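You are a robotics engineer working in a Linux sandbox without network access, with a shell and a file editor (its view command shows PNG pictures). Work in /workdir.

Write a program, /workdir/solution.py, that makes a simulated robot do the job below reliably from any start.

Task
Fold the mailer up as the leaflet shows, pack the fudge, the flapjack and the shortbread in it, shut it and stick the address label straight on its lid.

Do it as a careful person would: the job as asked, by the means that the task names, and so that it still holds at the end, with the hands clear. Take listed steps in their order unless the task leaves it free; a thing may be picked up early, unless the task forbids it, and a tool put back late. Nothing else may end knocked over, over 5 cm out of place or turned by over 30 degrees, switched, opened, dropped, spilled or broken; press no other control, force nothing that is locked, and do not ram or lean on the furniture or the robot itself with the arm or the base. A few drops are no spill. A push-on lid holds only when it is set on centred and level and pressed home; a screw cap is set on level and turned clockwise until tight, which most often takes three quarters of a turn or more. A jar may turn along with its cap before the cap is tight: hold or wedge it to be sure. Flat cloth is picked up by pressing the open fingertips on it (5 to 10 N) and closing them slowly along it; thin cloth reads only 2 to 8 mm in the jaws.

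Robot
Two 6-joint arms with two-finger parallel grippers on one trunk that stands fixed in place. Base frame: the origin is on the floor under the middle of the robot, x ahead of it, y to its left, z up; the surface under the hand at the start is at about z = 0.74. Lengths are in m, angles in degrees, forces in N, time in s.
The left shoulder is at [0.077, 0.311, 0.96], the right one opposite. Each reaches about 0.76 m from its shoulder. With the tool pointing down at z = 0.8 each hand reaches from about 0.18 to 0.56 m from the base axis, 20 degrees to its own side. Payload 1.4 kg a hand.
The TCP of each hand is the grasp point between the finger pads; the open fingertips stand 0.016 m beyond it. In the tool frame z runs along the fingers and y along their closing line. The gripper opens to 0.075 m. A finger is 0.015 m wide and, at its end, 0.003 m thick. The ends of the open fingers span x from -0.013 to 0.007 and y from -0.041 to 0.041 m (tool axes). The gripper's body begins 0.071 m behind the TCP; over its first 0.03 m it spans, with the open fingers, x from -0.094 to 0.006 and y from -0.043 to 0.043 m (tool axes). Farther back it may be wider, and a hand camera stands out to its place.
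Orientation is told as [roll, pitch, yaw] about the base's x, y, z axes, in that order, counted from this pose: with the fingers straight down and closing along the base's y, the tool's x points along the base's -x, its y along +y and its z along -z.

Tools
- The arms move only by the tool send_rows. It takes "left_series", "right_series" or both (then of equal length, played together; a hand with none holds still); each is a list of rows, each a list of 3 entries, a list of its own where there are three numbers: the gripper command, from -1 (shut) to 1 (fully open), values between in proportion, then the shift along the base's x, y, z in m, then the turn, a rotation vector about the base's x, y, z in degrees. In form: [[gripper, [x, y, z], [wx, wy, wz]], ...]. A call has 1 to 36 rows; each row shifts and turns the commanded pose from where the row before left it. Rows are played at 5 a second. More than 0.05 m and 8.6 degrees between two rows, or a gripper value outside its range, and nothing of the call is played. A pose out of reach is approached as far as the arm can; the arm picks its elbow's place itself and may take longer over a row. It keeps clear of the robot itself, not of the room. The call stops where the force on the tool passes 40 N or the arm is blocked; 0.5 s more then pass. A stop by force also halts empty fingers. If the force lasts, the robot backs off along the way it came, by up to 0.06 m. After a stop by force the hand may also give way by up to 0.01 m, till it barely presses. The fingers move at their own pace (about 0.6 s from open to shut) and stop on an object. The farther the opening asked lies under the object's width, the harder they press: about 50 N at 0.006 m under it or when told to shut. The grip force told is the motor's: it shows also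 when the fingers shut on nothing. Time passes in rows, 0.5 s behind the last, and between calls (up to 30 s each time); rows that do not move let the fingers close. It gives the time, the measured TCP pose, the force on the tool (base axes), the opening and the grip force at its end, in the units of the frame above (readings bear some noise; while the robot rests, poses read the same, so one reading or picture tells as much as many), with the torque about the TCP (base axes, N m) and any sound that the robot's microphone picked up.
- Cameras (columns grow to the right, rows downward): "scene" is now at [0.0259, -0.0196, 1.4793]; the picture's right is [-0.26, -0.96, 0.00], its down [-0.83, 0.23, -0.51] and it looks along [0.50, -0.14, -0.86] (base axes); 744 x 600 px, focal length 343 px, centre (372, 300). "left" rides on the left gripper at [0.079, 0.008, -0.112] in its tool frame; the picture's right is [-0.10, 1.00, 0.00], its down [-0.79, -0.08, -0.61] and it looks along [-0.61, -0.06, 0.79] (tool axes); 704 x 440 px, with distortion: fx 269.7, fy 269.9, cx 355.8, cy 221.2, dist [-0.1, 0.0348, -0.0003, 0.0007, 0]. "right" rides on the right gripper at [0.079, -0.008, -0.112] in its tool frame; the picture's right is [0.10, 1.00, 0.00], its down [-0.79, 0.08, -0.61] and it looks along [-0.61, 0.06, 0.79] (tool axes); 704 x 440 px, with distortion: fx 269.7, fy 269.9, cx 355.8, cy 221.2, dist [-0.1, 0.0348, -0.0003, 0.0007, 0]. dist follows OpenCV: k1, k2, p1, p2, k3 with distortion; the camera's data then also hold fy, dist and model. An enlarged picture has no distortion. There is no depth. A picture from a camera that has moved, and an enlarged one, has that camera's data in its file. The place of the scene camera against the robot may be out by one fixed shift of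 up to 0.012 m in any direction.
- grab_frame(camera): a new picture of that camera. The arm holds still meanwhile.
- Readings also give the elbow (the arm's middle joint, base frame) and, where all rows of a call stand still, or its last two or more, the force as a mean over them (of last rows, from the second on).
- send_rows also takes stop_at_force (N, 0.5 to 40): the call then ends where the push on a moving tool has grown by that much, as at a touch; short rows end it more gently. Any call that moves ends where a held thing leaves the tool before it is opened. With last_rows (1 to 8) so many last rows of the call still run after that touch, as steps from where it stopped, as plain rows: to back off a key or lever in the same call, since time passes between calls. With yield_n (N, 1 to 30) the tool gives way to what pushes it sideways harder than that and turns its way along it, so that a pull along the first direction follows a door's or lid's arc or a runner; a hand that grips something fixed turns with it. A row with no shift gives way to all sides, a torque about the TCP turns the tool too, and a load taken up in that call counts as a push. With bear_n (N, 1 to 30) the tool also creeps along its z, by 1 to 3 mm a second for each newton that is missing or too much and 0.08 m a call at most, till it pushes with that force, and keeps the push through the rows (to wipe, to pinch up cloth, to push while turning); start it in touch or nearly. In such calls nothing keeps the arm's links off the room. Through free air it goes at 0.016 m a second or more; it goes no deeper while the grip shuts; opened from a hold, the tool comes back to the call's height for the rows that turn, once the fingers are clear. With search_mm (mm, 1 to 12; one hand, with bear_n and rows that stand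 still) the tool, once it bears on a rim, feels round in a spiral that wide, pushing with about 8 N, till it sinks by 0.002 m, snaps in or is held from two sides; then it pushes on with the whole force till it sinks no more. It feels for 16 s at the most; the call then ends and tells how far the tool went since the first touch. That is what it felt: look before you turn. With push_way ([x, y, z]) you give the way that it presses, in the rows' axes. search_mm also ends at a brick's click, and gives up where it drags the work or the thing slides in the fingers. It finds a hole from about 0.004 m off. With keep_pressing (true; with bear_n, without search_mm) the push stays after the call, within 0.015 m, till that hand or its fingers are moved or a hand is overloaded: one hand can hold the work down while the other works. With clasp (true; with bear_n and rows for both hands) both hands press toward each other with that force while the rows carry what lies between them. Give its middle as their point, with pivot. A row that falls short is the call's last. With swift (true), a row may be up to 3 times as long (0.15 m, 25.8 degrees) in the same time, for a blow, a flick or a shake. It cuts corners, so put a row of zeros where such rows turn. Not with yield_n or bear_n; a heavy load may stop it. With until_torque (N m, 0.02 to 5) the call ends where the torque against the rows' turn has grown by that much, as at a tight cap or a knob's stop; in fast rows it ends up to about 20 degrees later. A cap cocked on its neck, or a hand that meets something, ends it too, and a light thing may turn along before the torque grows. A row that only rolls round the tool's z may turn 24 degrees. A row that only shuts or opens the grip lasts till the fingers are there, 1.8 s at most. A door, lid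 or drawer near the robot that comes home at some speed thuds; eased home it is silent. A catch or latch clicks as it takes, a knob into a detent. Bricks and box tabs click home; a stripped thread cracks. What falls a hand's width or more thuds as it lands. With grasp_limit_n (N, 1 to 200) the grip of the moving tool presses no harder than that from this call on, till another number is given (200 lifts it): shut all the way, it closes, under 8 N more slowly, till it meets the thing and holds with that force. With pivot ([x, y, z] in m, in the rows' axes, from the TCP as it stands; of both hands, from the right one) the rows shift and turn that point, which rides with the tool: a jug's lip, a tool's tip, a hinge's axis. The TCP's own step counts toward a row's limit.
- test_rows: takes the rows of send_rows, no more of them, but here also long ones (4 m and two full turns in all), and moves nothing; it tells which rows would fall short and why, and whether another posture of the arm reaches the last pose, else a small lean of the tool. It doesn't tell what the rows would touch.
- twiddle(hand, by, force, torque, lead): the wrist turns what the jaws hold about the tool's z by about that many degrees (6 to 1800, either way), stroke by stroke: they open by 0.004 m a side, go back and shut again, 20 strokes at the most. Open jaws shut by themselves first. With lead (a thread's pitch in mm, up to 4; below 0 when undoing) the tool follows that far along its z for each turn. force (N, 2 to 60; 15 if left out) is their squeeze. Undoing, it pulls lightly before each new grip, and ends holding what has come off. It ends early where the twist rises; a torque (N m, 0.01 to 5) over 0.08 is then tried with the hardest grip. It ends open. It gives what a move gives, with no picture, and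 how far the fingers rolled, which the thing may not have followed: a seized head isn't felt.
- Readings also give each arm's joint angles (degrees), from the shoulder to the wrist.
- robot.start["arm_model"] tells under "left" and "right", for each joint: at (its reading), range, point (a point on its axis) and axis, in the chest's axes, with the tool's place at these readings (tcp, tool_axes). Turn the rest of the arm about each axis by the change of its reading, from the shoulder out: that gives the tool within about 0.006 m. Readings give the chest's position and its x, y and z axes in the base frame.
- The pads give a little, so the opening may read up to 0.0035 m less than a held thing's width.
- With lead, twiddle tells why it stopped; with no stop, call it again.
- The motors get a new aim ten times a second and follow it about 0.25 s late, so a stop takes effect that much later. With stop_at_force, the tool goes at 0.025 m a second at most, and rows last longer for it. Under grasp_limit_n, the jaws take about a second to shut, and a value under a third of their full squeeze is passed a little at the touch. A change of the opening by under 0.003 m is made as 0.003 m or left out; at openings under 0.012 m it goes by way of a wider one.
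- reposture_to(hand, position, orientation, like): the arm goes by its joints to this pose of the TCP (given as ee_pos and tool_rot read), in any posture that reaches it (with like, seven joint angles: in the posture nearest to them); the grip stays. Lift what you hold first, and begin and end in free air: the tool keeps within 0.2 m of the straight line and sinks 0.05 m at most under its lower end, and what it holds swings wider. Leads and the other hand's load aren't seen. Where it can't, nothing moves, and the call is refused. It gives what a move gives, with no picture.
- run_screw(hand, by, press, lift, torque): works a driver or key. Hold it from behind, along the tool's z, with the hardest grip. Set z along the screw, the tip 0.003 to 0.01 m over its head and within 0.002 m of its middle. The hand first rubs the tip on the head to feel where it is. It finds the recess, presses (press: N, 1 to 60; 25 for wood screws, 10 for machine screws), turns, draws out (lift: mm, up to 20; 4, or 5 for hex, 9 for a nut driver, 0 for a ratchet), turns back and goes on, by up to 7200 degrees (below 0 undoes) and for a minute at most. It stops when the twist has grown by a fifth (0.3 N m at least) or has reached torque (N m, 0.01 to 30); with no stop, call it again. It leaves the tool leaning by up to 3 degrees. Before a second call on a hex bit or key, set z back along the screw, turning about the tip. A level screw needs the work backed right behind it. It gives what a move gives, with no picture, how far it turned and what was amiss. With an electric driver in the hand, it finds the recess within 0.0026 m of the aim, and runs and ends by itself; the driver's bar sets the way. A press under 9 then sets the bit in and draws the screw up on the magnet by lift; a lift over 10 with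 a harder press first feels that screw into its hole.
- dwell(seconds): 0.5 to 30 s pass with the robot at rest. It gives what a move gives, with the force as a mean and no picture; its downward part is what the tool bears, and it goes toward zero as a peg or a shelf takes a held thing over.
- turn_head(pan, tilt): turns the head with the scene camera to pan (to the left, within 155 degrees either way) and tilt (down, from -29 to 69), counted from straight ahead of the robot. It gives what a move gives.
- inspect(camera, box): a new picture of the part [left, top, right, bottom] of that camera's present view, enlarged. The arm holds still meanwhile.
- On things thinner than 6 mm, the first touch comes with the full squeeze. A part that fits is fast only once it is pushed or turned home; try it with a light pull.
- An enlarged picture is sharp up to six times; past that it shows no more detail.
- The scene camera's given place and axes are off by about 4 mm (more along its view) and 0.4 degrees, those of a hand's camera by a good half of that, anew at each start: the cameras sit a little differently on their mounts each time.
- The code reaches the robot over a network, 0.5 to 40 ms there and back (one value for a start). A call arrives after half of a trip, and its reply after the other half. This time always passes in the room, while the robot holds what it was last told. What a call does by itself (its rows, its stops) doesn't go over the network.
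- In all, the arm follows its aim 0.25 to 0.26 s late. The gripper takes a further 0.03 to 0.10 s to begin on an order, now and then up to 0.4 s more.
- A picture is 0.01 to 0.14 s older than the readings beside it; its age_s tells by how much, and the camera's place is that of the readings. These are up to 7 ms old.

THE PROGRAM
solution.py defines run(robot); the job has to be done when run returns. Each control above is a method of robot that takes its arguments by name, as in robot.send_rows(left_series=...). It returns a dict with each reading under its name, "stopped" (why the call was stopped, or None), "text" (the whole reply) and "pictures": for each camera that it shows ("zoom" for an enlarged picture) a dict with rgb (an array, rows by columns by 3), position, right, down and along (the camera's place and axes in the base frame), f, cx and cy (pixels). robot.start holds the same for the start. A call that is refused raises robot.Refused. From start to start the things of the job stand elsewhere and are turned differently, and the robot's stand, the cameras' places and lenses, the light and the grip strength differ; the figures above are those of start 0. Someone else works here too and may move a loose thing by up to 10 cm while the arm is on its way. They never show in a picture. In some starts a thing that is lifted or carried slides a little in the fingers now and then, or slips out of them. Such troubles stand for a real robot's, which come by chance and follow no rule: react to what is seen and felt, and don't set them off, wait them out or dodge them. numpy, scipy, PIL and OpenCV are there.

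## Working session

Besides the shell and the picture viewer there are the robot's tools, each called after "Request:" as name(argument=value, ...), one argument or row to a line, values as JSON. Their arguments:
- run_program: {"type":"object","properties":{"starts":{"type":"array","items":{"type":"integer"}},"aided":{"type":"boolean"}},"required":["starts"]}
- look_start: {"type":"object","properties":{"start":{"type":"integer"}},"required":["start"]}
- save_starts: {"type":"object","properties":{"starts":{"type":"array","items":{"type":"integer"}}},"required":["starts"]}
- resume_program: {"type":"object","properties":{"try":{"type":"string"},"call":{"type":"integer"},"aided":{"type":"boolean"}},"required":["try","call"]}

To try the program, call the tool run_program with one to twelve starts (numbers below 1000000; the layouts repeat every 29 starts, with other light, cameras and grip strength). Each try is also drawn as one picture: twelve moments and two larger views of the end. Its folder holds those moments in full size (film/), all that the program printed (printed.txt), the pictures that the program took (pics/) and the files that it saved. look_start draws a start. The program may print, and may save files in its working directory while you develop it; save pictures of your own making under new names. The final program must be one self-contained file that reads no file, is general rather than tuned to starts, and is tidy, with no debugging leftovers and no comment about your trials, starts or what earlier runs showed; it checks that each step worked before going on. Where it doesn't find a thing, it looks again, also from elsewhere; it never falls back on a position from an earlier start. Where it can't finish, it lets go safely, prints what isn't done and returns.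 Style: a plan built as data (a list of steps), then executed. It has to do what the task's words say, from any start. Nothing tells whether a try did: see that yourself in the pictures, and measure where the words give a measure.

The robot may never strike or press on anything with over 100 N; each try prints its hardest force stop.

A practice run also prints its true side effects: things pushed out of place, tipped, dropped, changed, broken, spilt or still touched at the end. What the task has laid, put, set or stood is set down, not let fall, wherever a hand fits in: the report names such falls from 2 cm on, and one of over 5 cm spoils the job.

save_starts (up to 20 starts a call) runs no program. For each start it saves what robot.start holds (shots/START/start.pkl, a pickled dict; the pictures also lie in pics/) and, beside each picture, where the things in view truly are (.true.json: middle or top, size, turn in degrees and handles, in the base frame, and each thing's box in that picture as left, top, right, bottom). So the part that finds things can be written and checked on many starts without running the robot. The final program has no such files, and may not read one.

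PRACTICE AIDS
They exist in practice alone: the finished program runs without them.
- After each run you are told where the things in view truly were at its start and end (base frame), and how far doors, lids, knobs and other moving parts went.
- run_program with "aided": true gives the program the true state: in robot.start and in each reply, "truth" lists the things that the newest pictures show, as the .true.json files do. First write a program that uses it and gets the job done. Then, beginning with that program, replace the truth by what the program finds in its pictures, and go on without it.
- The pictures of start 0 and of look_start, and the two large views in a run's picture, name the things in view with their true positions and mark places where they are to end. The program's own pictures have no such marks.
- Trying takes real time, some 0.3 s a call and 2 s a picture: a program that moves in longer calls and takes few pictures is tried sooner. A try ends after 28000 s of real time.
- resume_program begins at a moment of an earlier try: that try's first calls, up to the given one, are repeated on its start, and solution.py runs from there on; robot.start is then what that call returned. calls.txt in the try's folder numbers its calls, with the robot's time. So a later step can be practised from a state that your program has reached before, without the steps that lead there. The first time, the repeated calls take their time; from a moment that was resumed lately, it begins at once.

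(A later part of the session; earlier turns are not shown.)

```bash
cd /workdir && ls && wc -l src/*.py && ls runs | tail -12 && cat src/e.py
```

```text
chk.py
d.py
dry.py
e.py
e2.py
fitarm.py
fitbody.py
geo.py
kin.py
lay.py
lay2.py
lg
lg2
lib0.py
lib1.py
mall
mk
mock.py
mont.py
ops.py
pics
rect.py
runs
shots
sm
solution.py
spheres.npy
src
src_v1
st.py
start0
t1.py
t10.py
t11.py
t12.py
t13.py
t14.py
t15.py
t16.py
t17.py
t18.py
t2.py
t3.py
t4.py
t5.py
t6.py
t7.py
t8.py
t9.py
tail.py
vis.py
vt.py
  202 src/a_arm.py
  306 src/b_vis.py
  282 src/c_rig.py
  615 src/d_job.py
  102 src/dev.py
 1507 total
054_start11
055_start11
056_start11
057_start11
058_start11
059_start11
060_start11
061_start11
062_start0
062_start1
062_start7
062_start8cat: src/e.py: No such file or directory
```

```bash
cd /workdir && cat src/a_arm.py src/b_vis.py
```

```text
"""Folds a roll-end mailer, packs three sweets in it, shuts it and labels it.

Lengths are in mm, angles in degrees, forces in N. The mailer's own frame has its origin under the
middle of its base, X to the right, Y toward the lid and Z up.
"""
import copy
import re
from collections import namedtuple
from contextlib import suppress

import cv2
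import numpy as np
from scipy.spatial.transform import Rotation

X, Y, Z = np.eye(3)
SIDE = {'left': -1, 'right': 1}
OTHER = {'left': 'right', 'right': 'left'}


class Trouble(Exception):
    """A step did not work."""


def V(*values):
    return np.array(values, float)


def sin(degrees):
    return np.sin(np.radians(degrees))


def cos(degrees):
    return np.cos(np.radians(degrees))


def atan(y, x):
    return np.degrees(np.arctan2(y, x))


def norm(v):
    return float(np.linalg.norm(v))


def unit(v):
    return np.asarray(v, float) / norm(v)


def cross(a, b):
    return V(a[1] * b[2] - a[2] * b[1], a[2] * b[0] - a[0] * b[2], a[0] * b[1] - a[1] * b[0])


def spin(axis, degrees):
    k = np.array([[0, -axis[2], axis[1]], [axis[2], 0, -axis[0]], [-axis[1], axis[0], 0]])
    return np.eye(3) + sin(degrees) * k + (1 - cos(degrees)) * k @ k


def Rw(vector):
    return Rotation.from_rotvec(vector, degrees=True).as_matrix()


def wof(R):
    return Rotation.from_matrix(R).as_rotvec(degrees=True)


def axes(z, x):
    """Tool axes with the fingers along z and the hand's camera toward x."""
    z = unit(z)
    x = unit(x - z * (x @ z))
    return np.c_[x, cross(z, x), z]


# ---------------------------------------------------------------- the arms
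UPPER_ARM, FOREARM, WRIST, HAND, HAND_OFFSET = 264, 252.2, 73.9, 166.1, 44.7
JOINT_RANGE = np.array([[-148, 173], [-88, 118], [2, 175], [-87, 87], [3, 177], [-117, 117]])
SERVO = V(80, 80, 80, 20, 10, 10) * 1e3 * np.pi / 180      # N mm for each degree of lag
GEARS = V(40, 40, 40, 2.5, 2.5, 2.5) * 1e3                 # N mm for each degree that the motors do not read
TRUNK = V(164, 869)                                        # the hands keep ahead of this x or above this z
TIP = V(-2, 0, 16)
OPEN = 75


def arm_shape(hand, p, R):
    """Joint angles, spare reach, and a point and an axis for each joint, with the TCP at p."""
    s, z = SIDE[hand], R[:, 2]
    root, knuckle = V(60, -300 * s, 960), p - z * HAND - R[:, 0] * HAND_OFFSET
    pan = atan(knuckle[1] - root[1], knuckle[0] - root[0])
    ahead, left = V(cos(pan), sin(pan), 0), V(-sin(pan), cos(pan), 0)
    u = unit(z - left * (z @ left))
    shoulder, wrist = root + 20 * ahead, knuckle - u * WRIST
    r, height = (wrist - shoulder) @ ahead, wrist[2] - shoulder[2]
    spare = UPPER_ARM + FOREARM - np.hypot(r, height)
    span = min(np.hypot(r, height), UPPER_ARM + FOREARM - 1e-3)
    rise = atan(height, r) + np.degrees(np.arccos(np.clip((UPPER_ARM ** 2 + span ** 2 - FOREARM ** 2) / (2 * UPPER_ARM * span), -1, 1)))
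    elbow = shoulder + UPPER_ARM * (ahead * cos(rise) + Z * sin(rise))
    dip = atan(elbow[2] - wrist[2], (wrist - elbow) @ ahead)
    k = cross(u, left)
    joints = V(s * pan, 90 - rise, 13.8 + rise + dip, atan(-u[2], u @ ahead) - dip - 13.76,
               90 - s * np.degrees(np.arcsin(np.clip(z @ left, -1, 1))), s * atan(R[:, 0] @ cross(k, z), -R[:, 0] @ k))
    return joints, spare, np.array([root, shoulder, elbow, wrist, knuckle, knuckle]), np.array([Z, left, left, left, k, z])


def jacobian(hand, p, R, point):
    """Shift of the point and turn of the tool for a degree of each joint."""
    _, _, points, directions = arm_shape(hand, p, R)
    return np.r_[np.cross(directions, point - points).T * np.pi / 180, directions.T]


def bent(hand, p, R, change):
    """The pose after each joint has turned by so many degrees."""
    _, _, points, directions = arm_shape(hand, p, R)
    for point, direction, angle in reversed(list(zip(points, directions, change))):
        turn = spin(direction, angle)
        p, R = point + turn @ (p - point), turn @ R
    return p, R


class Aim(namedtuple('Aim', 'point R width at force', defaults=(0, TIP, np.zeros(3)))):
    """The tool's point `at` is to lie at `point`, with axes R and that opening, and to push with `force`."""

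    def tcp(self):
        return self.point - self.R @ self.at

    def about(self, at):
        return self._replace(point=self.tcp() + self.R @ at, at=at)

    def moved(self, by, **changes):
        return self._replace(point=self.point + by, **changes)

    def toward(self, other, u):
        start = self.about(other.at)
        return Aim(start.point + u * (other.point - start.point), Rw(u * wof(other.R @ self.R.T)) @ self.R,
                   self.width + u * (other.width - self.width), other.at, self.force + u * (other.force - self.force))


class Arm:
    """Keeps apart where a hand truly is, what its motors read and what they are told."""

    def __init__(self, hand, reading):
        self.hand = hand
        self.offsets, self.mount, self.trim = np.zeros(6), np.zeros(6), np.zeros(6)
        self.aim = Aim(np.zeros(3), np.eye(3), reading[hand + '_gripper_width'] * 1e3)
        self.take(reading)
        self.restart()

    def take(self, reading):
        turn = Rotation.from_euler('xyz', reading[self.hand + '_tool_rot'], degrees=True).as_matrix()
        self.read = np.array(reading[self.hand + '_ee_pos']) * 1e3, turn @ np.diag([-1., 1, -1])
        self.width = reading[self.hand + '_gripper_width'] * 1e3
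        self.force = np.array(reading[self.hand + '_force'])

    def restart(self):
        self.told, self.trim = self.read, np.zeros(6)
        self.aim = self.aim._replace(force=np.zeros(3))
        self.aim = self.now()

    def torques(self, aim):
        return jacobian(self.hand, aim.tcp(), aim.R, aim.point)[:3].T @ aim.force * 180 / np.pi

    def now(self, at=None):
        """Where the hand truly is."""
        at = self.aim.at if at is None else at
        load = self.torques(self.aim) / GEARS if self.aim.force.any() else 0
        p, R = bent(self.hand, *self.read, self.offsets - load)
        return self.aim._replace(point=p + R @ at, R=R, at=at)

    def order(self, aim):
        """The pose to tell the motors, so that the hand truly meets the aim and pushes as it says; the wrist may give up a few degrees."""
        s = SIDE[self.hand]
        p, R = bent(self.hand, aim.tcp(), aim.R, self.trim - self.offsets + self.torques(aim) * (1 / SERVO + 1 / GEARS))
        for _ in range(3):
            joints = arm_shape(self.hand, p, R)[0]
            over = np.clip(np.clip(joints, *JOINT_RANGE.T) - joints, -4, 4) * V(0, 0, 0, 1, -s, s)
            if over.any():
                eased = bent(self.hand, p, R, over)[1]
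                p, R = p + (R - eased) @ aim.at, eased
        return p, R

    def ease(self, aim):
        """How far the aim lies inside the arm's reach, its joints' ranges and the room that the trunk leaves it; roughly in degrees."""
        p, R = self.order(aim)
        joints, spare, _, _ = arm_shape(self.hand, p, R)
        half = max(43, aim.width / 2 + 32)
        hull = p + np.array([(x, y, z) for x, y, z in ((-94, half, -71), (6, half, -71), (-94, 43, -101), (101, 16, -116)) for y in (y, -y)]) @ R.T
        return min(spare / 2, (joints - JOINT_RANGE[:, 0]).min(), (JOINT_RANGE[:, 1] - joints).min(), (hull[:, ::2] - TRUNK).max(1).min() / 1.5)

    def between(self, a, b, u):
        """The aim part of the way from a to b. Wide turns go as the joints would, which keeps the wrist in its range."""
        aim, s = a.toward(b, u), SIDE[self.hand]
        if u < 1 and norm(wof(b.R @ a.R.T)) > 35:
            change = arm_shape(self.hand, b.tcp(), b.R)[0] - arm_shape(self.hand, a.tcp(), a.R)[0]
            return aim._replace(R=bent(self.hand, a.tcp(), a.R, u * change * V(s, 1, 1, 1, -s, s))[1])
        return aim

    def miss(self):
        now = self.now()
        return np.r_[self.aim.point - now.point, wof(self.aim.R @ now.R.T)]

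    def retrim(self):
        J = jacobian(self.hand, self.aim.tcp(), self.aim.R, self.aim.point) * V(1, 1, 1, 3, 3, 3)[:, None]
        self.trim = np.clip(self.trim + .8 * np.linalg.solve(J.T @ J + .2 * np.eye(6), J.T @ (self.miss() * V(1, 1, 1, 3, 3, 3))), -4, 4)


# ---------------------------------------------------------------- the mailer's shape
CARD = 3.0
TABLE = 740.0
FRONT, BACK = -61.3, 61.3


def mirrored(half):
    return half + [(-x, y) for x, y in reversed(half)]


def blank_panels():
    """name: (parent, hinge point, direction from the hinge outward, outline), all as the blank lies flat."""
    notch = [(10 * cos(a), -130 + 10 * sin(a)) for a in (0, 30, 60, 80)]
    corner = [(62.3 + 20 * cos(a), 292 + 20 * sin(a)) for a in (0, 30, 60, 90)]
    panels = {
        'base': (None, (0, 0), (0, 1), mirrored([(98.3, -61.3), (98.3, 61.3)])),
        'front': ('base', (0, -61.3), (0, -1), mirrored([(95, -61.3), (95, -130)] + notch)),
        'back': ('base', (0, 61.3), (0, 1), mirrored([(95, 61.3), (95, 131)])),
        'lid': ('back', (0, 131), (0, 1), mirrored([(86.8, 131), (86.8, 249.4)])),
        'flap': ('lid', (0, 249.4), (0, 1), mirrored([(82.3, 249.4)] + corner)),
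    }
    ear = [(95, 128.5), (130.6, 124.5), (152.9, 112), (152.9, 67), (149.4, 63.5), (95, 63.5)]
    wing = [(86.8, 242.5), (146.8, 221), (146.8, 183.5), (134, 165), (121.6, 149.3), (106.7, 138), (94.3, 134), (86.8, 134)]
    for side, s in (('R', 1), ('L', -1)):
        for name, parent, x, outline in (
                ('fear', 'front', 95, [(u, -v) for u, v in ear]), ('bear', 'back', 95, ear), ('wing', 'lid', 86.8, wing),
                ('outer', 'base', 98.3, [(98.3, -62.5), (167.3, -62.5), (167.3, 62.5), (98.3, 62.5)]),
                ('top', 'outer' + side, 167.3, [(167.3, -61), (174.2, -61), (174.2, 61), (167.3, 61)]),
                ('inner', 'top' + side, 174.2, [(174.2, -58.8), (241.5, -55.8), (241.5, 55.8), (174.2, 58.8)])):
            panels[name + side] = (parent, (s * x, 0), (s, 0), [(s * u, v) for u, v in outline])
    return panels


PANELS = blank_panels()
NAMES = list(PANELS)
FLAT = dict.fromkeys(NAMES[1:] + ['z', 'roll', 'pitch'], 0.)
SLOTS = [[(sx * x, sy * y) for x, y in ((89.4, 19.6), (94.3, 19.6), (94.3, 44.9), (89.4, 44.9))] for sx in (1, -1) for sy in (1, -1)]


def panel_masks():
    masks = np.zeros((len(NAMES), 700, 700), np.uint8)
    for mask, name in zip(masks, NAMES):
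        cv2.fillPoly(mask, [np.int32((np.array(PANELS[name][3]) + 350) * 16)], 1, shift=4)
    return masks


MASKS = panel_masks()


def edge_samples(step=7.0):
    """Points on the cut edges and creases: panel, place on the flat blank, outward normal, and the crease's child panel (-1: cut)."""
    rows = []
    for k, name in enumerate(NAMES):
        for hole, outline in enumerate([PANELS[name][3]] + (SLOTS if name == 'base' else [])):
            outline = np.array(outline, float)
            sense = np.sign(cv2.contourArea(np.float32(outline), True)) * (-1 if hole else 1)
            for a, b in zip(outline, np.roll(outline, -1, 0)):
                length = np.linalg.norm(b - a)
                normal = sense * V(b[1] - a[1], a[0] - b[0]) / length
                count = max(1, round(length / step))
                for u in (np.arange(count) + .5) / count:
                    p = a + u * (b - a)
                    x, y = np.int32(np.round(p + normal * 1.5 + 350))
                    joined = [j for j in np.flatnonzero(MASKS[:, y, x]) if j != k and not hole
                              and (PANELS[NAMES[j]][0] == name or PANELS[name][0] == NAMES[j])]
                    rows.append((k, *p, *normal, max(joined[0], k) if joined else -1))
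    rows = np.array(rows)
    zero = np.zeros((len(rows), 1))
    return rows[:, 0].astype(int), np.c_[rows[:, 1:3], zero], np.c_[rows[:, 3:5], zero], rows[:, 5].astype(int)


EDGE_PANEL, EDGE_POINT, EDGE_NORMAL, EDGE_CREASE = edge_samples()


def place_panels(box):
    """Rotation and shift of every panel in the base frame. A box is its place, its roll, its pitch on the front crease and its crease angles."""
    turn, pitch = spin(Z, box['yaw']) @ spin(Y, box['roll']), spin(X, box['pitch'])
    Rs, ts = [turn @ pitch], [V(box['x'], box['y'], TABLE + box['z']) + turn @ (Z * CARD / 2 + (Y - pitch @ Y) * FRONT)]
    for name in NAMES[1:]:
        parent, (hx, hy), (ox, oy), _ = PANELS[name]
        j, hinge, fold = NAMES.index(parent), V(hx, hy, 0), spin((oy, -ox, 0), box[name])
        Rs.append(Rs[j] @ fold)
        ts.append(ts[j] + Rs[j] @ (hinge - fold @ hinge))
    return np.array(Rs), np.array(ts)


def first_hit(Rs, ts, eye, rays):
    """Distance along each ray to the nearest panel, and that panel."""
    e = np.einsum('kji,kj->ki', Rs, eye - ts)[:, None]
    d = np.einsum('kji,nj->kni', Rs, rays)
    far = -e[..., 2] / np.where(abs(d[..., 2]) < 1e-6, 1e-6, d[..., 2])
    xy = np.clip(np.round(e[..., :2] + far[..., None] * d[..., :2] + 350), 0, 699).astype(int)
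    far[(far < 0) | (MASKS[np.arange(len(Rs))[:, None], xy[..., 1], xy[..., 0]] == 0)] = np.inf
    return far.min(0), far.argmin(0)


# ---------------------------------------------------------------- pictures
class View:
    """A picture with its camera; lengths in mm."""

    def __init__(self, pic):
        self.eye = np.array(pic['position']) * 1e3
        u, _, w = np.linalg.svd(np.array([pic['right'], pic['down'], pic['along']], float))
        self.R = u @ w
        self.f = V(pic['f'], pic.get('fy') or pic['f'])
        self.centre = V(pic['cx'], pic['cy']) - .5
        self.dist = pic['dist'] if pic.get('dist') is not None else [0] * 5
        self.rgb = np.asarray(pic['rgb'])
        c = np.log(cv2.GaussianBlur(np.float32(self.rgb), (0, 0), .7) + 6)
        self.light, self.warm = c @ np.float32([.35, .5, .15]), c[..., 0] - c[..., 2]

    def project(self, points, shift=np.zeros(6)):
        d = (points - self.eye - shift[:3]) @ (self.R @ Rw(shift[3:]).T).T
        z = np.maximum(d[..., 2], 1)
        x, y = np.clip(d[..., 0] / z, -5, 5), np.clip(d[..., 1] / z, -5, 5)
        k1, k2, p1, p2, k3 = self.dist
        r2 = x * x + y * y
        s = 1 + r2 * (k1 + r2 * (k2 + r2 * k3))
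        return np.stack([x * s + 2 * p1 * x * y + p2 * (r2 + 2 * x * x), y * s + p1 * (r2 + 2 * y * y) + 2 * p2 * x * y], -1) * self.f + self.centre

    def move(self, shift):
        self.eye, self.R = self.eye + shift[:3], self.R @ Rw(shift[3:]).T

    def inside(self, uv, margin=4):
        return (uv > margin).all(-1) & (uv < V(*self.rgb.shape[1::-1]) - margin - 1).all(-1)

    def sample(self, image, uv):
        uv = np.float32(uv).reshape(len(uv), -1, 2)
        return cv2.remap(image, uv[..., 0], uv[..., 1], cv2.INTER_LINEAR, borderMode=cv2.BORDER_REPLICATE)


def visible_edges(view, box):
    """The edge samples that the view can see: index, place on the panel, and what sort of mark each makes."""
    Rs, ts = place_panels(box)
    R, t = Rs[EDGE_PANEL], ts[EDGE_PANEL]
    p = np.einsum('nij,nj->ni', R, EDGE_POINT) + t
    out = np.einsum('nij,nj->ni', R, EDGE_NORMAL)
    ray = p - view.eye
    far = np.linalg.norm(ray, axis=1)
    ray /= far[:, None]
    across = np.cross(np.cross(R[:, :, 2], out), ray)
    across *= (np.sign((across * out).sum(1)) / np.linalg.norm(across, axis=1).clip(1e-6))[:, None]
    bend = np.array([0] + [abs(box[n]) for n in NAMES[1:]] + [999])[EDGE_CREASE]
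    front = np.sign(-(ray * R[:, :, 2]).sum(1))
    lift = np.where(bend == 999, np.sign((across * R[:, :, 2]).sum(1)), front) * CARD / 2
    inner_far, inner = first_hit(Rs, ts, view.eye, ray - across * (2 / far)[:, None])
    outer_far, _ = first_hit(Rs, ts, view.eye, ray + across * (4 / far)[:, None])
    good = (inner == EDGE_PANEL) & np.isfinite(inner_far) & (abs((ray * R[:, :, 2]).sum(1)) > .12) & view.inside(view.project(p))
    good &= (bend > 12) | (EDGE_CREASE == EDGE_PANEL)
    kind = np.where(bend <= 12, 2, np.isfinite(outer_far) * 1)
    return np.flatnonzero(good), (EDGE_POINT + lift[:, None] * Z)[good], across[good], kind[good]


def edge_evidence(view, uv, normal, kind, reach):
    """How much each place along each sample's normal looks like that sample's edge."""
    steps = np.arange(-reach - 8, reach + 9)
    along = np.c_[-normal[:, 1], normal[:, 0]]
    grid = uv[:, None, None] + steps[:, None] * normal[:, None, None] + V(-3, -1.5, 0, 1.5, 3)[:, None, None] * along[:, None, None]
    light, warm = (view.sample(image, grid).reshape(grid.shape[:3]).mean(1) for image in (view.light, view.warm))

    def mean(profile, a, b):
        return sum(profile[:, 8 + k:len(steps) - 8 + k] for k in range(a, b + 1)) / (b - a + 1)

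    def soft(x):
        return x * x / (1 + x * x)

    sharp = abs(mean(light, 1, 2) - mean(light, -2, -1) - .3 * (mean(light, 4, 5) - mean(light, -5, -4)))
    tint = mean(warm, 1, 4) - mean(warm, -4, -1)
    groove = np.minimum(mean(light, 5, 7), mean(light, -7, -5)) - mean(light, -1, 1)
    card = mean(warm, -6, -3)
    usual = np.median(card[:, reach][card[:, reach] > .25]) if (card[:, reach] > .25).any() else .5
    clear = (np.minimum(card, mean(warm, 5, 8)) > usual - .3) & (card < usual + .25)
    score = np.choose(kind[:, None], [.75 * soft(np.maximum(tint, 0) / .09) + .35 * soft(sharp / .08), .8 * soft(sharp / .07), .5 * soft(np.maximum(groove, 0) / .035)])
    raw = np.choose(kind[:, None], [np.maximum(tint, 0) / .09 + .5 * sharp / .08, sharp / .07, groove])
    peak = np.ones_like(score, bool)
    peak[:, 1:-1] = (raw[:, 1:-1] >= raw[:, :-2]) & (raw[:, 1:-1] >= raw[:, 2:])
    peak[:, [0, -1]] = False
    a, b, c = np.roll(raw, 1, 1), raw, np.roll(raw, -1, 1)
    place = steps[8:-8] + np.clip(.5 * (a - c) / np.minimum(a - 2 * b + c, -1e-9), -.5, .5)
    return score * clear * peak, place, clear[:, reach]


CAMERA = ('ex', 'ey', 'ez', 'wx', 'wy', 'wz')


def fit(view, box, slack, widths=(10, 6, 3, 1.5, 1.2)):
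    """Pulls the model onto the picture's edges. slack: how far each free number may be off. Gives the box, the camera's shift, the share of edges found and each number's doubt."""
    keys, sigma = list(slack), V(*slack.values())
    x = np.zeros(len(keys))

    def state(x):
        change = dict(zip(keys, x))
        return {k: v + change.get(k, 0) for k, v in box.items()}, V(*[change.get(k, 0) for k in CAMERA])

    def places(x, index, local):
        moved, shift = state(x)
        Rs, ts = place_panels(moved)
        return np.einsum('nij,nj->ni', Rs[EDGE_PANEL[index]], local) + ts[EDGE_PANEL[index]], shift

    for width in widths:
        moved, shift = state(x)
        seen = copy.copy(view)
        seen.move(shift)
        index, local, across, kind = visible_edges(seen, moved)
        if len(index) < 10:
            return moved, shift, 0., dict(slack)
        p, _ = places(x, index, local)
        uv = seen.project(p)
        tangent = seen.project(p + np.cross(across, p - seen.eye) / 300) - uv
        normal = np.c_[-tangent[:, 1], tangent[:, 0]] / np.linalg.norm(tangent, axis=1).clip(1e-9)[:, None]
        normal *= np.sign(((seen.project(p + across) - uv) * normal).sum(1))[:, None]
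        score, place, clear = edge_evidence(view, uv, normal, kind, int(3 * width) + 2)
        J = np.array([((view.project(*places(x + e * .1, index, local)) - uv) * normal).sum(1) / .1 for e in np.eye(len(x))]).T
        dx = np.zeros(len(x))
        for _ in range(8):
            w = score ** 2 * np.exp(-.5 * ((place - (J @ dx)[:, None]) / width) ** 2)
            total = w.sum(1)
            aim, trust = (w * place).sum(1) / (total + 1e-9), total / (total + .08)
            H = J.T @ (J * trust[:, None]) / (4 * width ** 2) + np.diag(sigma ** -2)
            dx = np.linalg.solve(H, J.T @ (trust * aim) / (4 * width ** 2) - x / sigma ** 2)
        x += dx
    return (*state(x), trust[clear].sum() / max(clear.sum(), 30), dict(zip(keys, np.sqrt(np.diag(np.linalg.inv(H))))))


def plan_view(view, image, height, step=4):
    """The picture as seen from straight above, at that height: the image, and the base-frame place of each cell."""
    places = np.stack(np.meshgrid(np.arange(60, 900, step), np.arange(-700, 700, step), [height], indexing='ij'), -1)[:, :, 0].astype(float)
    uv = view.project(places)
    return np.where(view.inside(uv, 0), view.sample(image, uv), 0), places


def search_blank(view):
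    """The place and turn at which the flat blank best covers the card-coloured part of the table."""
    warm, places = plan_view(view, view.warm, TABLE + CARD)
    wood = np.percentile(warm[(warm > .35) & (abs(places[..., 1]) < 450)], 70)
    card, table = (np.float32(np.exp(-((warm - level) / .12) ** 2)) for level in (wood - .27, wood))
    card, table = (cv2.copyMakeBorder(image, 90, 90, 90, 90, cv2.BORDER_CONSTANT) for image in (card, table))
    best = -np.inf, None
    for yaw in range(-141, -38, 3):
        shape = np.zeros((181, 181), np.float32)
        for *_, outline in PANELS.values():
            cv2.fillPoly(shape, [np.int32((np.array(outline) @ spin(Z, yaw)[:2, :2].T / 4 + 90)[:, ::-1] * 16)], 1, shift=4)
        rim = cv2.dilate(shape, np.ones((13, 13))) - shape
        score = cv2.matchTemplate(card - table, shape - 1.5 * rim, cv2.TM_CCORR)
        cell = np.unravel_index(score.argmax(), score.shape)
        if score[cell] > best[0]:
            best = score[cell], dict(FLAT, x=places[cell][0], y=places[cell][1], yaw=float(yaw))
    return best[1]


# ---------------------------------------------------------------- the sweets and the label
SWEET = V(90, 48, 16)
BOARD = 8.0
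LABEL = V(90, 60, 0)
FEEDER = V(118, 120, 75)
# For each carton, the mix of log red, green and blue that sets it off from wood, card and white, and by how much.
TINTS = {'fudge': (V(1, -2, 1), .23), 'flapjack': (V(-.7, 1.7, -1), .19), 'shortbread': (V(-1, .7, .3), .37)}
Found = namedtuple('Found', 'middle way misfit')


class Plan:
    """Part of a picture as seen from straight above, at one height."""

    def __init__(self, view, centre, radius, height, step=1.5):
        steps = np.arange(-radius, radius, step)
        self.view, self.step = view, step
        self.places = np.stack(np.meshgrid(centre[0] + steps, centre[1] + steps, [height], indexing='ij'), -1)[:, :, 0]
        uv = view.project(self.places)
        self.seen = view.inside(uv, 1) & ((self.places - view.eye) @ view.R[2] > 20)
        self.logs = np.log(cv2.GaussianBlur(view.sample(np.float32(view.rgb), uv), (0, 0), 1) + 6)
        self.wood = self.seen & (self.logs @ V(1, 0, -1) > .3)

    def over_wood(self, mix):
        """By how much each cell exceeds the table's wood in that mix of log red, green and blue."""
        return (self.logs - (np.median(self.logs[self.wood], 0) if self.wood.any() else 0)) @ mix

    def blocks(self, mask, size):
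        """The patches of the mask that are outlined like a block of that size with its top at this height; the best first."""
        mask = cv2.morphologyEx(cv2.morphologyEx(np.uint8(mask & self.seen), cv2.MORPH_OPEN, np.ones((2, 2))), cv2.MORPH_CLOSE, np.ones((5, 5)))
        directions = np.array([(cos(a), sin(a)) for a in range(0, 360, 10)])
        A, yaws = np.c_[directions, np.ones(len(directions))], np.arange(0, 180, .5)
        reaches = np.array([abs(directions @ spin(Z, yaw)[:2, :2]) @ size[:2] / 2 for yaw in yaws]).T
        top, eye, found = self.places[0, 0, 2], self.view.eye, []
        for outline in cv2.findContours(mask, cv2.RETR_EXTERNAL, cv2.CHAIN_APPROX_NONE)[0]:
            if .55 < cv2.contourArea(cv2.convexHull(outline)) * self.step ** 2 / size[0] / size[1] < 2.5:
                points = self.places[outline[:, 0, 1], outline[:, 0, 0], :2]
                foot = (eye[:2] - points.mean(0)) * size[2] / (eye[2] - top + size[2])
                rest = ((points @ directions.T).max(0) - np.maximum(directions @ foot, 0))[:, None] - reaches
                x = np.linalg.lstsq(A, rest, rcond=None)[0]
                misfit = np.hypot(np.std(rest - A @ x, 0), (x[2] + 1) / 2)
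                k = misfit.argmin()
                found.append(Found(V(x[0, k], x[1, k], top - size[2] / 2), V(cos(yaws[k]), sin(yaws[k]), 0), misfit[k]))
        return sorted((each for each in found if each.misfit < 3.5), key=lambda each: each.misfit)


def find_sweet(view, name, centre, radius, floor):
    plan, (mix, contrast) = Plan(view, centre, radius, floor + SWEET[2]), TINTS[name]
    return next(iter(plan.blocks((plan.over_wood(mix) > contrast) & (plan.logs.max(-1) > np.log(50)), SWEET)), None)


def find_label(view, centre, radius, height):
    """The white label, with its way pointing from the robot."""
    plan = Plan(view, centre, radius, height)
    for found in plan.blocks((plan.over_wood(V(-.5, 0, 1.5)) > .55) & (plan.over_wood(V(1, 0, 0)) > -.3), LABEL):
        return found._replace(way=found.way * np.sign(found.way[0]))
```

```bash
cd /workdir && cat src/c_rig.py
```

```text
class Frame:
    """The frame of a panel of the mailer: as the mailer's own while all lies flat, and folded along with the panel."""

    def __init__(self, box, panel='base'):
        self.R, middle = (each[NAMES.index(panel)] for each in place_panels(box))
        self.origin = middle - self.R[:, 2] * CARD / 2

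    def out(self, aim):
        return aim._replace(point=self.origin + self.R @ aim.point, R=self.R @ aim.R, force=self.R @ aim.force)

    def into(self, aim):
        return aim._replace(point=(aim.point - self.origin) @ self.R, R=self.R.T @ aim.R, force=aim.force @ self.R)


def frame_at(x, y, yaw=-90):
    return Frame(dict(FLAT, x=x, y=y, yaw=yaw))


ROOM = frame_at(0, 0)
Block = namedtuple('Block', 'middle way size')      # a thing that stands on the table; its size along its way, across it and up
# Hand poses for calibration: distance ahead, distance aside, height, lean aside, lean ahead, roll.
LOOKOUTS = ((410, 110, 145, 40, 10, 235), (340, 155, 125, 35, -20, 215), (420, 130, 130, -10, -10, 190),
            (385, 185, 130, 40, 10, 100), (310, 150, 145, 10, -25, 65))


class Rig:
    """Moves the hands and keeps track of the mailer."""

    def __init__(self, robot):
        self.robot = robot
        self.arm = {hand: Arm(hand, robot.start) for hand in SIDE}
        self.box, self.overview, self.scene_shift = None, None, np.zeros(6)
        self.grips, self.blocks, self.clicks = {}, [], 0

    @property
    def frame(self):
        return Frame(dict(self.box, z=0, roll=0, pitch=0))

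    def on(self, panel, aim, **changes):
        """An aim at the flat blank, carried along with that panel."""
        return self.frame.into(Frame(dict(self.box, **changes), panel).out(aim))

    def aim(self, hand):
        return self.frame.into(self.arm[hand].aim)

    def now(self, hand, at=None):
        return self.frame.into(self.arm[hand].now(at))

    def ease(self, hand, aims, frame=None):
        frame = frame or self.frame
        return min(self.arm[hand].ease(frame.out(aim)) for aim in aims)

    def outline(self):
        """Points on the mailer's edges, in its own frame."""
        Rs, ts = place_panels(dict(self.box, x=0, y=0, yaw=0))
        return (np.einsum('nij,nj->ni', Rs[EDGE_PANEL], EDGE_POINT) + ts[EDGE_PANEL] - TABLE * Z)[::2]

    def room(self, points, x, y, yaw=-90):
        """How near these points of the mailer's frame come to the other things, with the mailer at that place."""
        points, least = points @ spin(Z, yaw).T + V(x, y, 0), np.inf
        for middle, way, size in self.blocks:
            beside = abs((points - middle) @ np.c_[way, cross(Z, way)]) - size[:2] / 2
            least = min(least, np.maximum(beside.max(1), points[:, 2] - size[2]).min())
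        return least

    def lane(self, x, wish, points=()):
        """The y near the wished one that leaves room for the mailer and for those points of its frame."""
        points = np.array([*self.outline(), *points])
        return float(min(range(-144, 164, 4), key=lambda y: 12 * max(0, 16 - self.room(points, x, y)) + abs(y - wish)))

    def waypoint(self, start, end):
        """A place (x, y, yaw) between two others by which the mailer best passes the other things."""
        points = self.outline()

        def cost(via):
            places = [a + u * (b - a) for a, b in ((start, via), (via, end)) for u in (.33, .67, 1)]
            return sum(max(0, 8 - self.room(points, *place)) ** 2 for place in places) + norm(via - (start + end) / 2)

        vias = [start + (end - start) * V(.5, .5, turned) + V(ahead, aside, 0)
                for ahead in (0, -25, 25) for aside in (0, -20, 20, -45, 45) for turned in (.5, .15, .85)]
        return min((via for via in vias if via[0] >= min(start[0], end[0], 320)), key=cost)

    def take(self, reply):
        for arm in self.arm.values():
            arm.take(reply)
        self.clicks += str(reply.get('heard')).count('click')
        return reply

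    def move(self, paths, frame=None, step=35, turn=7, rest=0, **options):
        """Leads each hand through its aims, both in time with each other; step and turn are the most for one row."""
        frame = frame or self.frame
        aims = {hand: [self.arm[hand].aim] for hand in paths}
        for k in range(max(map(len, paths.values()))):
            legs = {hand: (aims[hand][-1], frame.out(path[min(k, len(path) - 1)])) for hand, path in paths.items()}
            count = int(np.ceil(max(max(norm(b.point - a.about(b.at).point) / step, norm(wof(b.R @ a.R.T)) / turn, .1) for a, b in legs.values())))
            for hand, (a, b) in legs.items():
                aims[hand] += [self.arm[hand].between(a, b, (j + 1) / count) for j in range(count)]
        queue = [dict(zip(aims, now)) for now in zip(*aims.values())][1:]
        queue += queue[-1:] * rest
        while queue:
            rows, done = self.rows(queue)
            reply = self.take(self.robot.send_rows(**{hand + '_series': [row[hand] for row in rows] for hand in queue[0]}, **options))
            stop = reply['stopped'] or ('out of reach' in reply['text'] and 'out of reach')
            if stop:
                row = re.search(r'row (\d+)', reply['text'])
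                done = done[:int(row.group(1)) if row else 1]
            for hand, arm in self.arm.items():
                arm.aim = queue[done[-1]].get(hand, arm.aim)
                arm.told = arm.read if stop else arm.order(arm.aim) if hand in queue[0] else arm.told
            queue = queue[done[-1] + 1:]
            if stop and 'left the tool' not in stop:
                for arm in self.arm.values():
                    arm.restart()
                raise Trouble('the arm was stopped: ' + stop)

    def rows(self, queue):
        """The rows of one call that lead through the first aims of the queue, and the aim that each row leads to."""
        told, rows, done = {hand: self.arm[hand].told for hand in queue[0]}, [], []
        for k, aims in enumerate(queue):
            goal = {hand: self.arm[hand].order(aim) for hand, aim in aims.items()}
            steps = {hand: (goal[hand][0] - told[hand][0], wof(goal[hand][1] @ told[hand][1].T)) for hand in aims}
            parts = int(max(max(norm(shift) / 49, norm(swing) / 8.5) for shift, swing in steps.values())) + 1
            if len(rows) + parts > 36:
                break
            rows += [{hand: [float(np.clip(aims[hand].width / OPEN * 2 - 1, -1, 1)), (shift / parts / 1e3).tolist(), (swing / parts).tolist()]
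                      for hand, (shift, swing) in steps.items()}] * parts
            done += [k] * parts
            told = goal
        return rows, done

    def settle(self, *hands, within=1.5):
        """Takes out what the hands hang short of their aims."""
        for _ in range(3):
            off = [hand for hand in hands if norm(self.arm[hand].miss() * V(1, 1, 1, 2, 2, 2)) > within]
            if not off:
                return
            for hand in off:
                self.arm[hand].retrim()
            self.move({hand: [ROOM.into(self.arm[hand].aim)] for hand in off}, ROOM, rest=1)

    def insist(self, hand, way, within=3, most=8):
        """Pushes harder, or less hard, along that way till the hand is level with its aim."""
        extra = 0
        for _ in range(4):
            short = (self.aim(hand).point - self.now(hand).point) @ way
            more = np.clip(extra + short * (.25 + .25 * way[2] ** 2), -most, most) - extra
            if abs(short) < within or abs(more) < .3:
                break
            extra += more
            self.move({hand: [self.aim(hand)._replace(force=self.aim(hand).force + more * way)]}, rest=1)
        return abs(short) < within

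    def attach(self, hand, panel):
        """Notes where the jaws have shut on an upright panel, and that the panel now lies between them."""
        held = Frame(self.box, panel)
        normal, now = held.R[:, 2] * V(1, 1, 0), self.arm[hand].now()
        self.shift(normal * (held.into(now).point[2] - CARD / 2) / (normal @ normal) @ self.frame.R)
        self.grips[hand] = panel, Frame(self.box, panel).into(now._replace(R=self.arm[hand].aim.R))

    def carry(self, hand, **changes):
        return self.on(*self.grips[hand], **changes)

    def shift(self, by):
        self.box['x'], self.box['y'] = (self.frame.origin + self.frame.R @ by)[:2]

    def park(self, *hands):
        hands = hands or SIDE
        for hand in hands:
            self.arm[hand].trim = np.zeros(6)
        self.move({hand: [Aim(V(SIDE[hand] * 360, 290, 210), axes(-Z, V(SIDE[hand], -1, 0)))] for hand in hands}, ROOM)

    def stand_aside(self, *hands):
        self.move({hand: [Aim(V(SIDE[hand] * 500, 210, 230), axes(-Z, V(SIDE[hand], -1, 0)))] for hand in hands}, ROOM)

    def withdraw(self):
        """Lets go, and takes the hands out of the work along their fingers."""
        self.grips.clear()
        for hand, arm in self.arm.items():
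            arm.restart()
            free = ROOM.into(arm.aim)._replace(width=max(arm.aim.width, min(arm.width + 16, OPEN)))
            out = free.moved(-70 * free.R[:, 2])
            for path in ([free] * 4, [out], [out.moved((210 - out.point[2]) * Z)]) * int(free.point[2] < 190):
                with suppress(Trouble):
                    self.move({hand: path}, ROOM, step=20)
        for hand in SIDE:
            with suppress(Trouble):
                self.park(hand)

    # ------------------------------------------------------------ looking
    def scene(self):
        self.overview = self.robot.grab_frame(camera='scene')['pictures']['scene']
        view = View(self.overview)
        view.move(self.scene_shift)
        return view

    def zoom(self, centre, radius):
        """An enlarged scene picture round that place of the base frame."""
        wide = View(self.overview)
        u, v = wide.project(centre)
        half = min(wide.f[0] * radius / ((centre - wide.eye) @ wide.R[2]), 290)
        u, v = np.clip(u, half * 1.24, wide.rgb.shape[1] - half * 1.24), np.clip(v, half, wide.rgb.shape[0] - half)
        view = View(self.robot.inspect(camera='scene', box=[int(u - half * 1.24), int(v - half), int(u + half * 1.24), int(v + half)])['pictures']['zoom'])
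        view.move(self.scene_shift)
        return view

    def hand_view(self, hand, corrected=True):
        view, arm = View(self.robot.grab_frame(camera=hand)['pictures'][hand]), self.arm[hand]
        if corrected:
            (p, R), now = arm.read, arm.now(np.zeros(3))
            view.eye = now.point + now.R @ ((view.eye - p) @ R + arm.mount[:3])
            view.R = view.R @ R @ Rw(arm.mount[3:]).T @ now.R.T
        return view

    def find_blank(self, **slack):
        box = search_blank(self.scene())
        view = self.zoom(Frame(box).out(Aim(V(0, 80, 0), np.eye(3))).point, 290)
        box, shift, share, _ = fit(view, box, dict(x=20, y=20, yaw=4, **slack), (12, 8, 5, 3, 1.5, 1.2))
        if share < .45:
            raise Trouble('the flat mailer is not to be seen')
        self.box, self.scene_shift = box, self.scene_shift + shift

    def look(self, guesses=({},), **slack):
        """Brings the mailer's place and the named angles up to date from the scene camera, by the guess that fits best."""
        view = self.zoom(self.frame.origin + self.frame.R @ V(0, 40, 70), 250)
        fits = [fit(view, dict(self.box, **guess), {'x': 10, 'y': 10, 'yaw': 3, **slack}, (12, 8, 5, 3, 1.5, 1.2)) for guess in guesses]
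        self.box, _, share, doubt = max(fits, key=lambda each: each[2])
        return share

    def look_down(self, hand, **slack):
        """As look, but with the hand's camera."""
        box, _, share, _ = fit(self.hand_view(hand), self.box, {'x': 6, 'y': 6, 'yaw': 2, **slack}, (16, 10, 6, 3, 1.5, 1.2))
        if share < .4:
            raise Trouble('the mailer is not under the hand')
        self.box = box

    def search(self, what, hand, finder, centre, radius):
        """Looks for a thing with the scene camera, and then from above with that hand's."""
        found = finder(self.scene(), centre, radius)
        found = found and finder(self.zoom(found.middle, 130), found.middle, 110)
        for ahead, aside in ((0, 0), (-90, 60), (40, -110)):
            if not found:
                self.move({hand: [Aim(V(-centre[1] + SIDE[hand] * aside, 400 + ahead, 200), spin(X, 10) @ axes(-Z, -Y), OPEN)]}, ROOM, rest=1)
                found = finder(self.hand_view(hand), centre, radius)
        if not found:
            raise Trouble(f'the {what} is not to be seen')
        return found

    def wait(self, seconds):
        self.take(self.robot.dwell(seconds=seconds))

    def calibrate(self):
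        """Learns each joint's reading error, and where the cameras sit, from hand pictures of the flat mailer."""
        weights, lines, values = V(1, 1, 1, 5, 5, 5), [], []
        centre = V(self.box['x'], self.box['y'], TABLE)
        for ahead, aside, height, lean, pitch, roll in LOOKOUTS:
            self.move({hand: [Aim(V(s * aside - .7 * self.box['y'], ahead, height),
                                  spin(Y, s * lean) @ spin(X, -pitch) @ axes(-Z, V(s * sin(roll), cos(roll), 0)), at=np.zeros(3))]
                       for hand, s in SIDE.items()}, ROOM, rest=1)
            for k, hand in enumerate(SIDE):
                view, (p, R) = self.hand_view(hand, False), self.arm[hand].read
                _, shift, share, doubt = fit(view, self.box, dict(ex=10, ey=10, ez=8, wx=4, wy=4, wz=4), (24, 16, 10, 10, 6, 6, 3, 3, 1.5, 1.2))
                if share > .42 and max(doubt.values()) < 2.5:
                    line = np.zeros((6, 27))
                    line[:, 12 * k:12 * k + 12] = np.c_[jacobian(hand, p, R, view.eye), np.kron(np.eye(2), R)]
                    line[:, 24:] = -np.c_[np.r_[X, 0, 0, 0], np.r_[Y, 0, 0, 0], np.r_[cross(Z, view.eye - centre) * np.pi / 180, Z]]
                    lines.append(line * weights[:, None])
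                    values.append(shift * weights)
        A, b = np.array(lines), np.array(values)
        spread = np.r_[np.tile([.6, .6, .6, 3, 3, 3, 2.5, 2.5, 2.5, .25, .25, .25], 2), 10, 10, .4]
        if min(A[:, 0, 0].astype(bool).sum(), A[:, 0, 12].astype(bool).sum()) < 4:
            raise Trouble('the hand cameras did not see the mailer')
        x = np.linalg.solve(np.einsum('nij,nik->jk', A, A) + np.diag(spread ** -2.), np.einsum('nij,ni->j', A, b))
        if np.sqrt(np.mean((A @ x - b) ** 2)) > 1.6:
            raise Trouble('the hand pictures do not agree')
        for k, arm in enumerate(self.arm.values()):
            arm.offsets, arm.mount = x[12 * k:12 * k + 6], x[12 * k + 6:12 * k + 12]
            arm.aim = arm.now()
        eye = View(self.overview).eye + self.scene_shift[:3]
        self.scene_shift += np.r_[V(*x[24:26], 0) + cross(Z, eye - centre) * np.radians(x[26]), 0, 0, x[26]]
        self.box.update(x=self.box['x'] + x[24], y=self.box['y'] + x[25], yaw=self.box['yaw'] + x[26])
```

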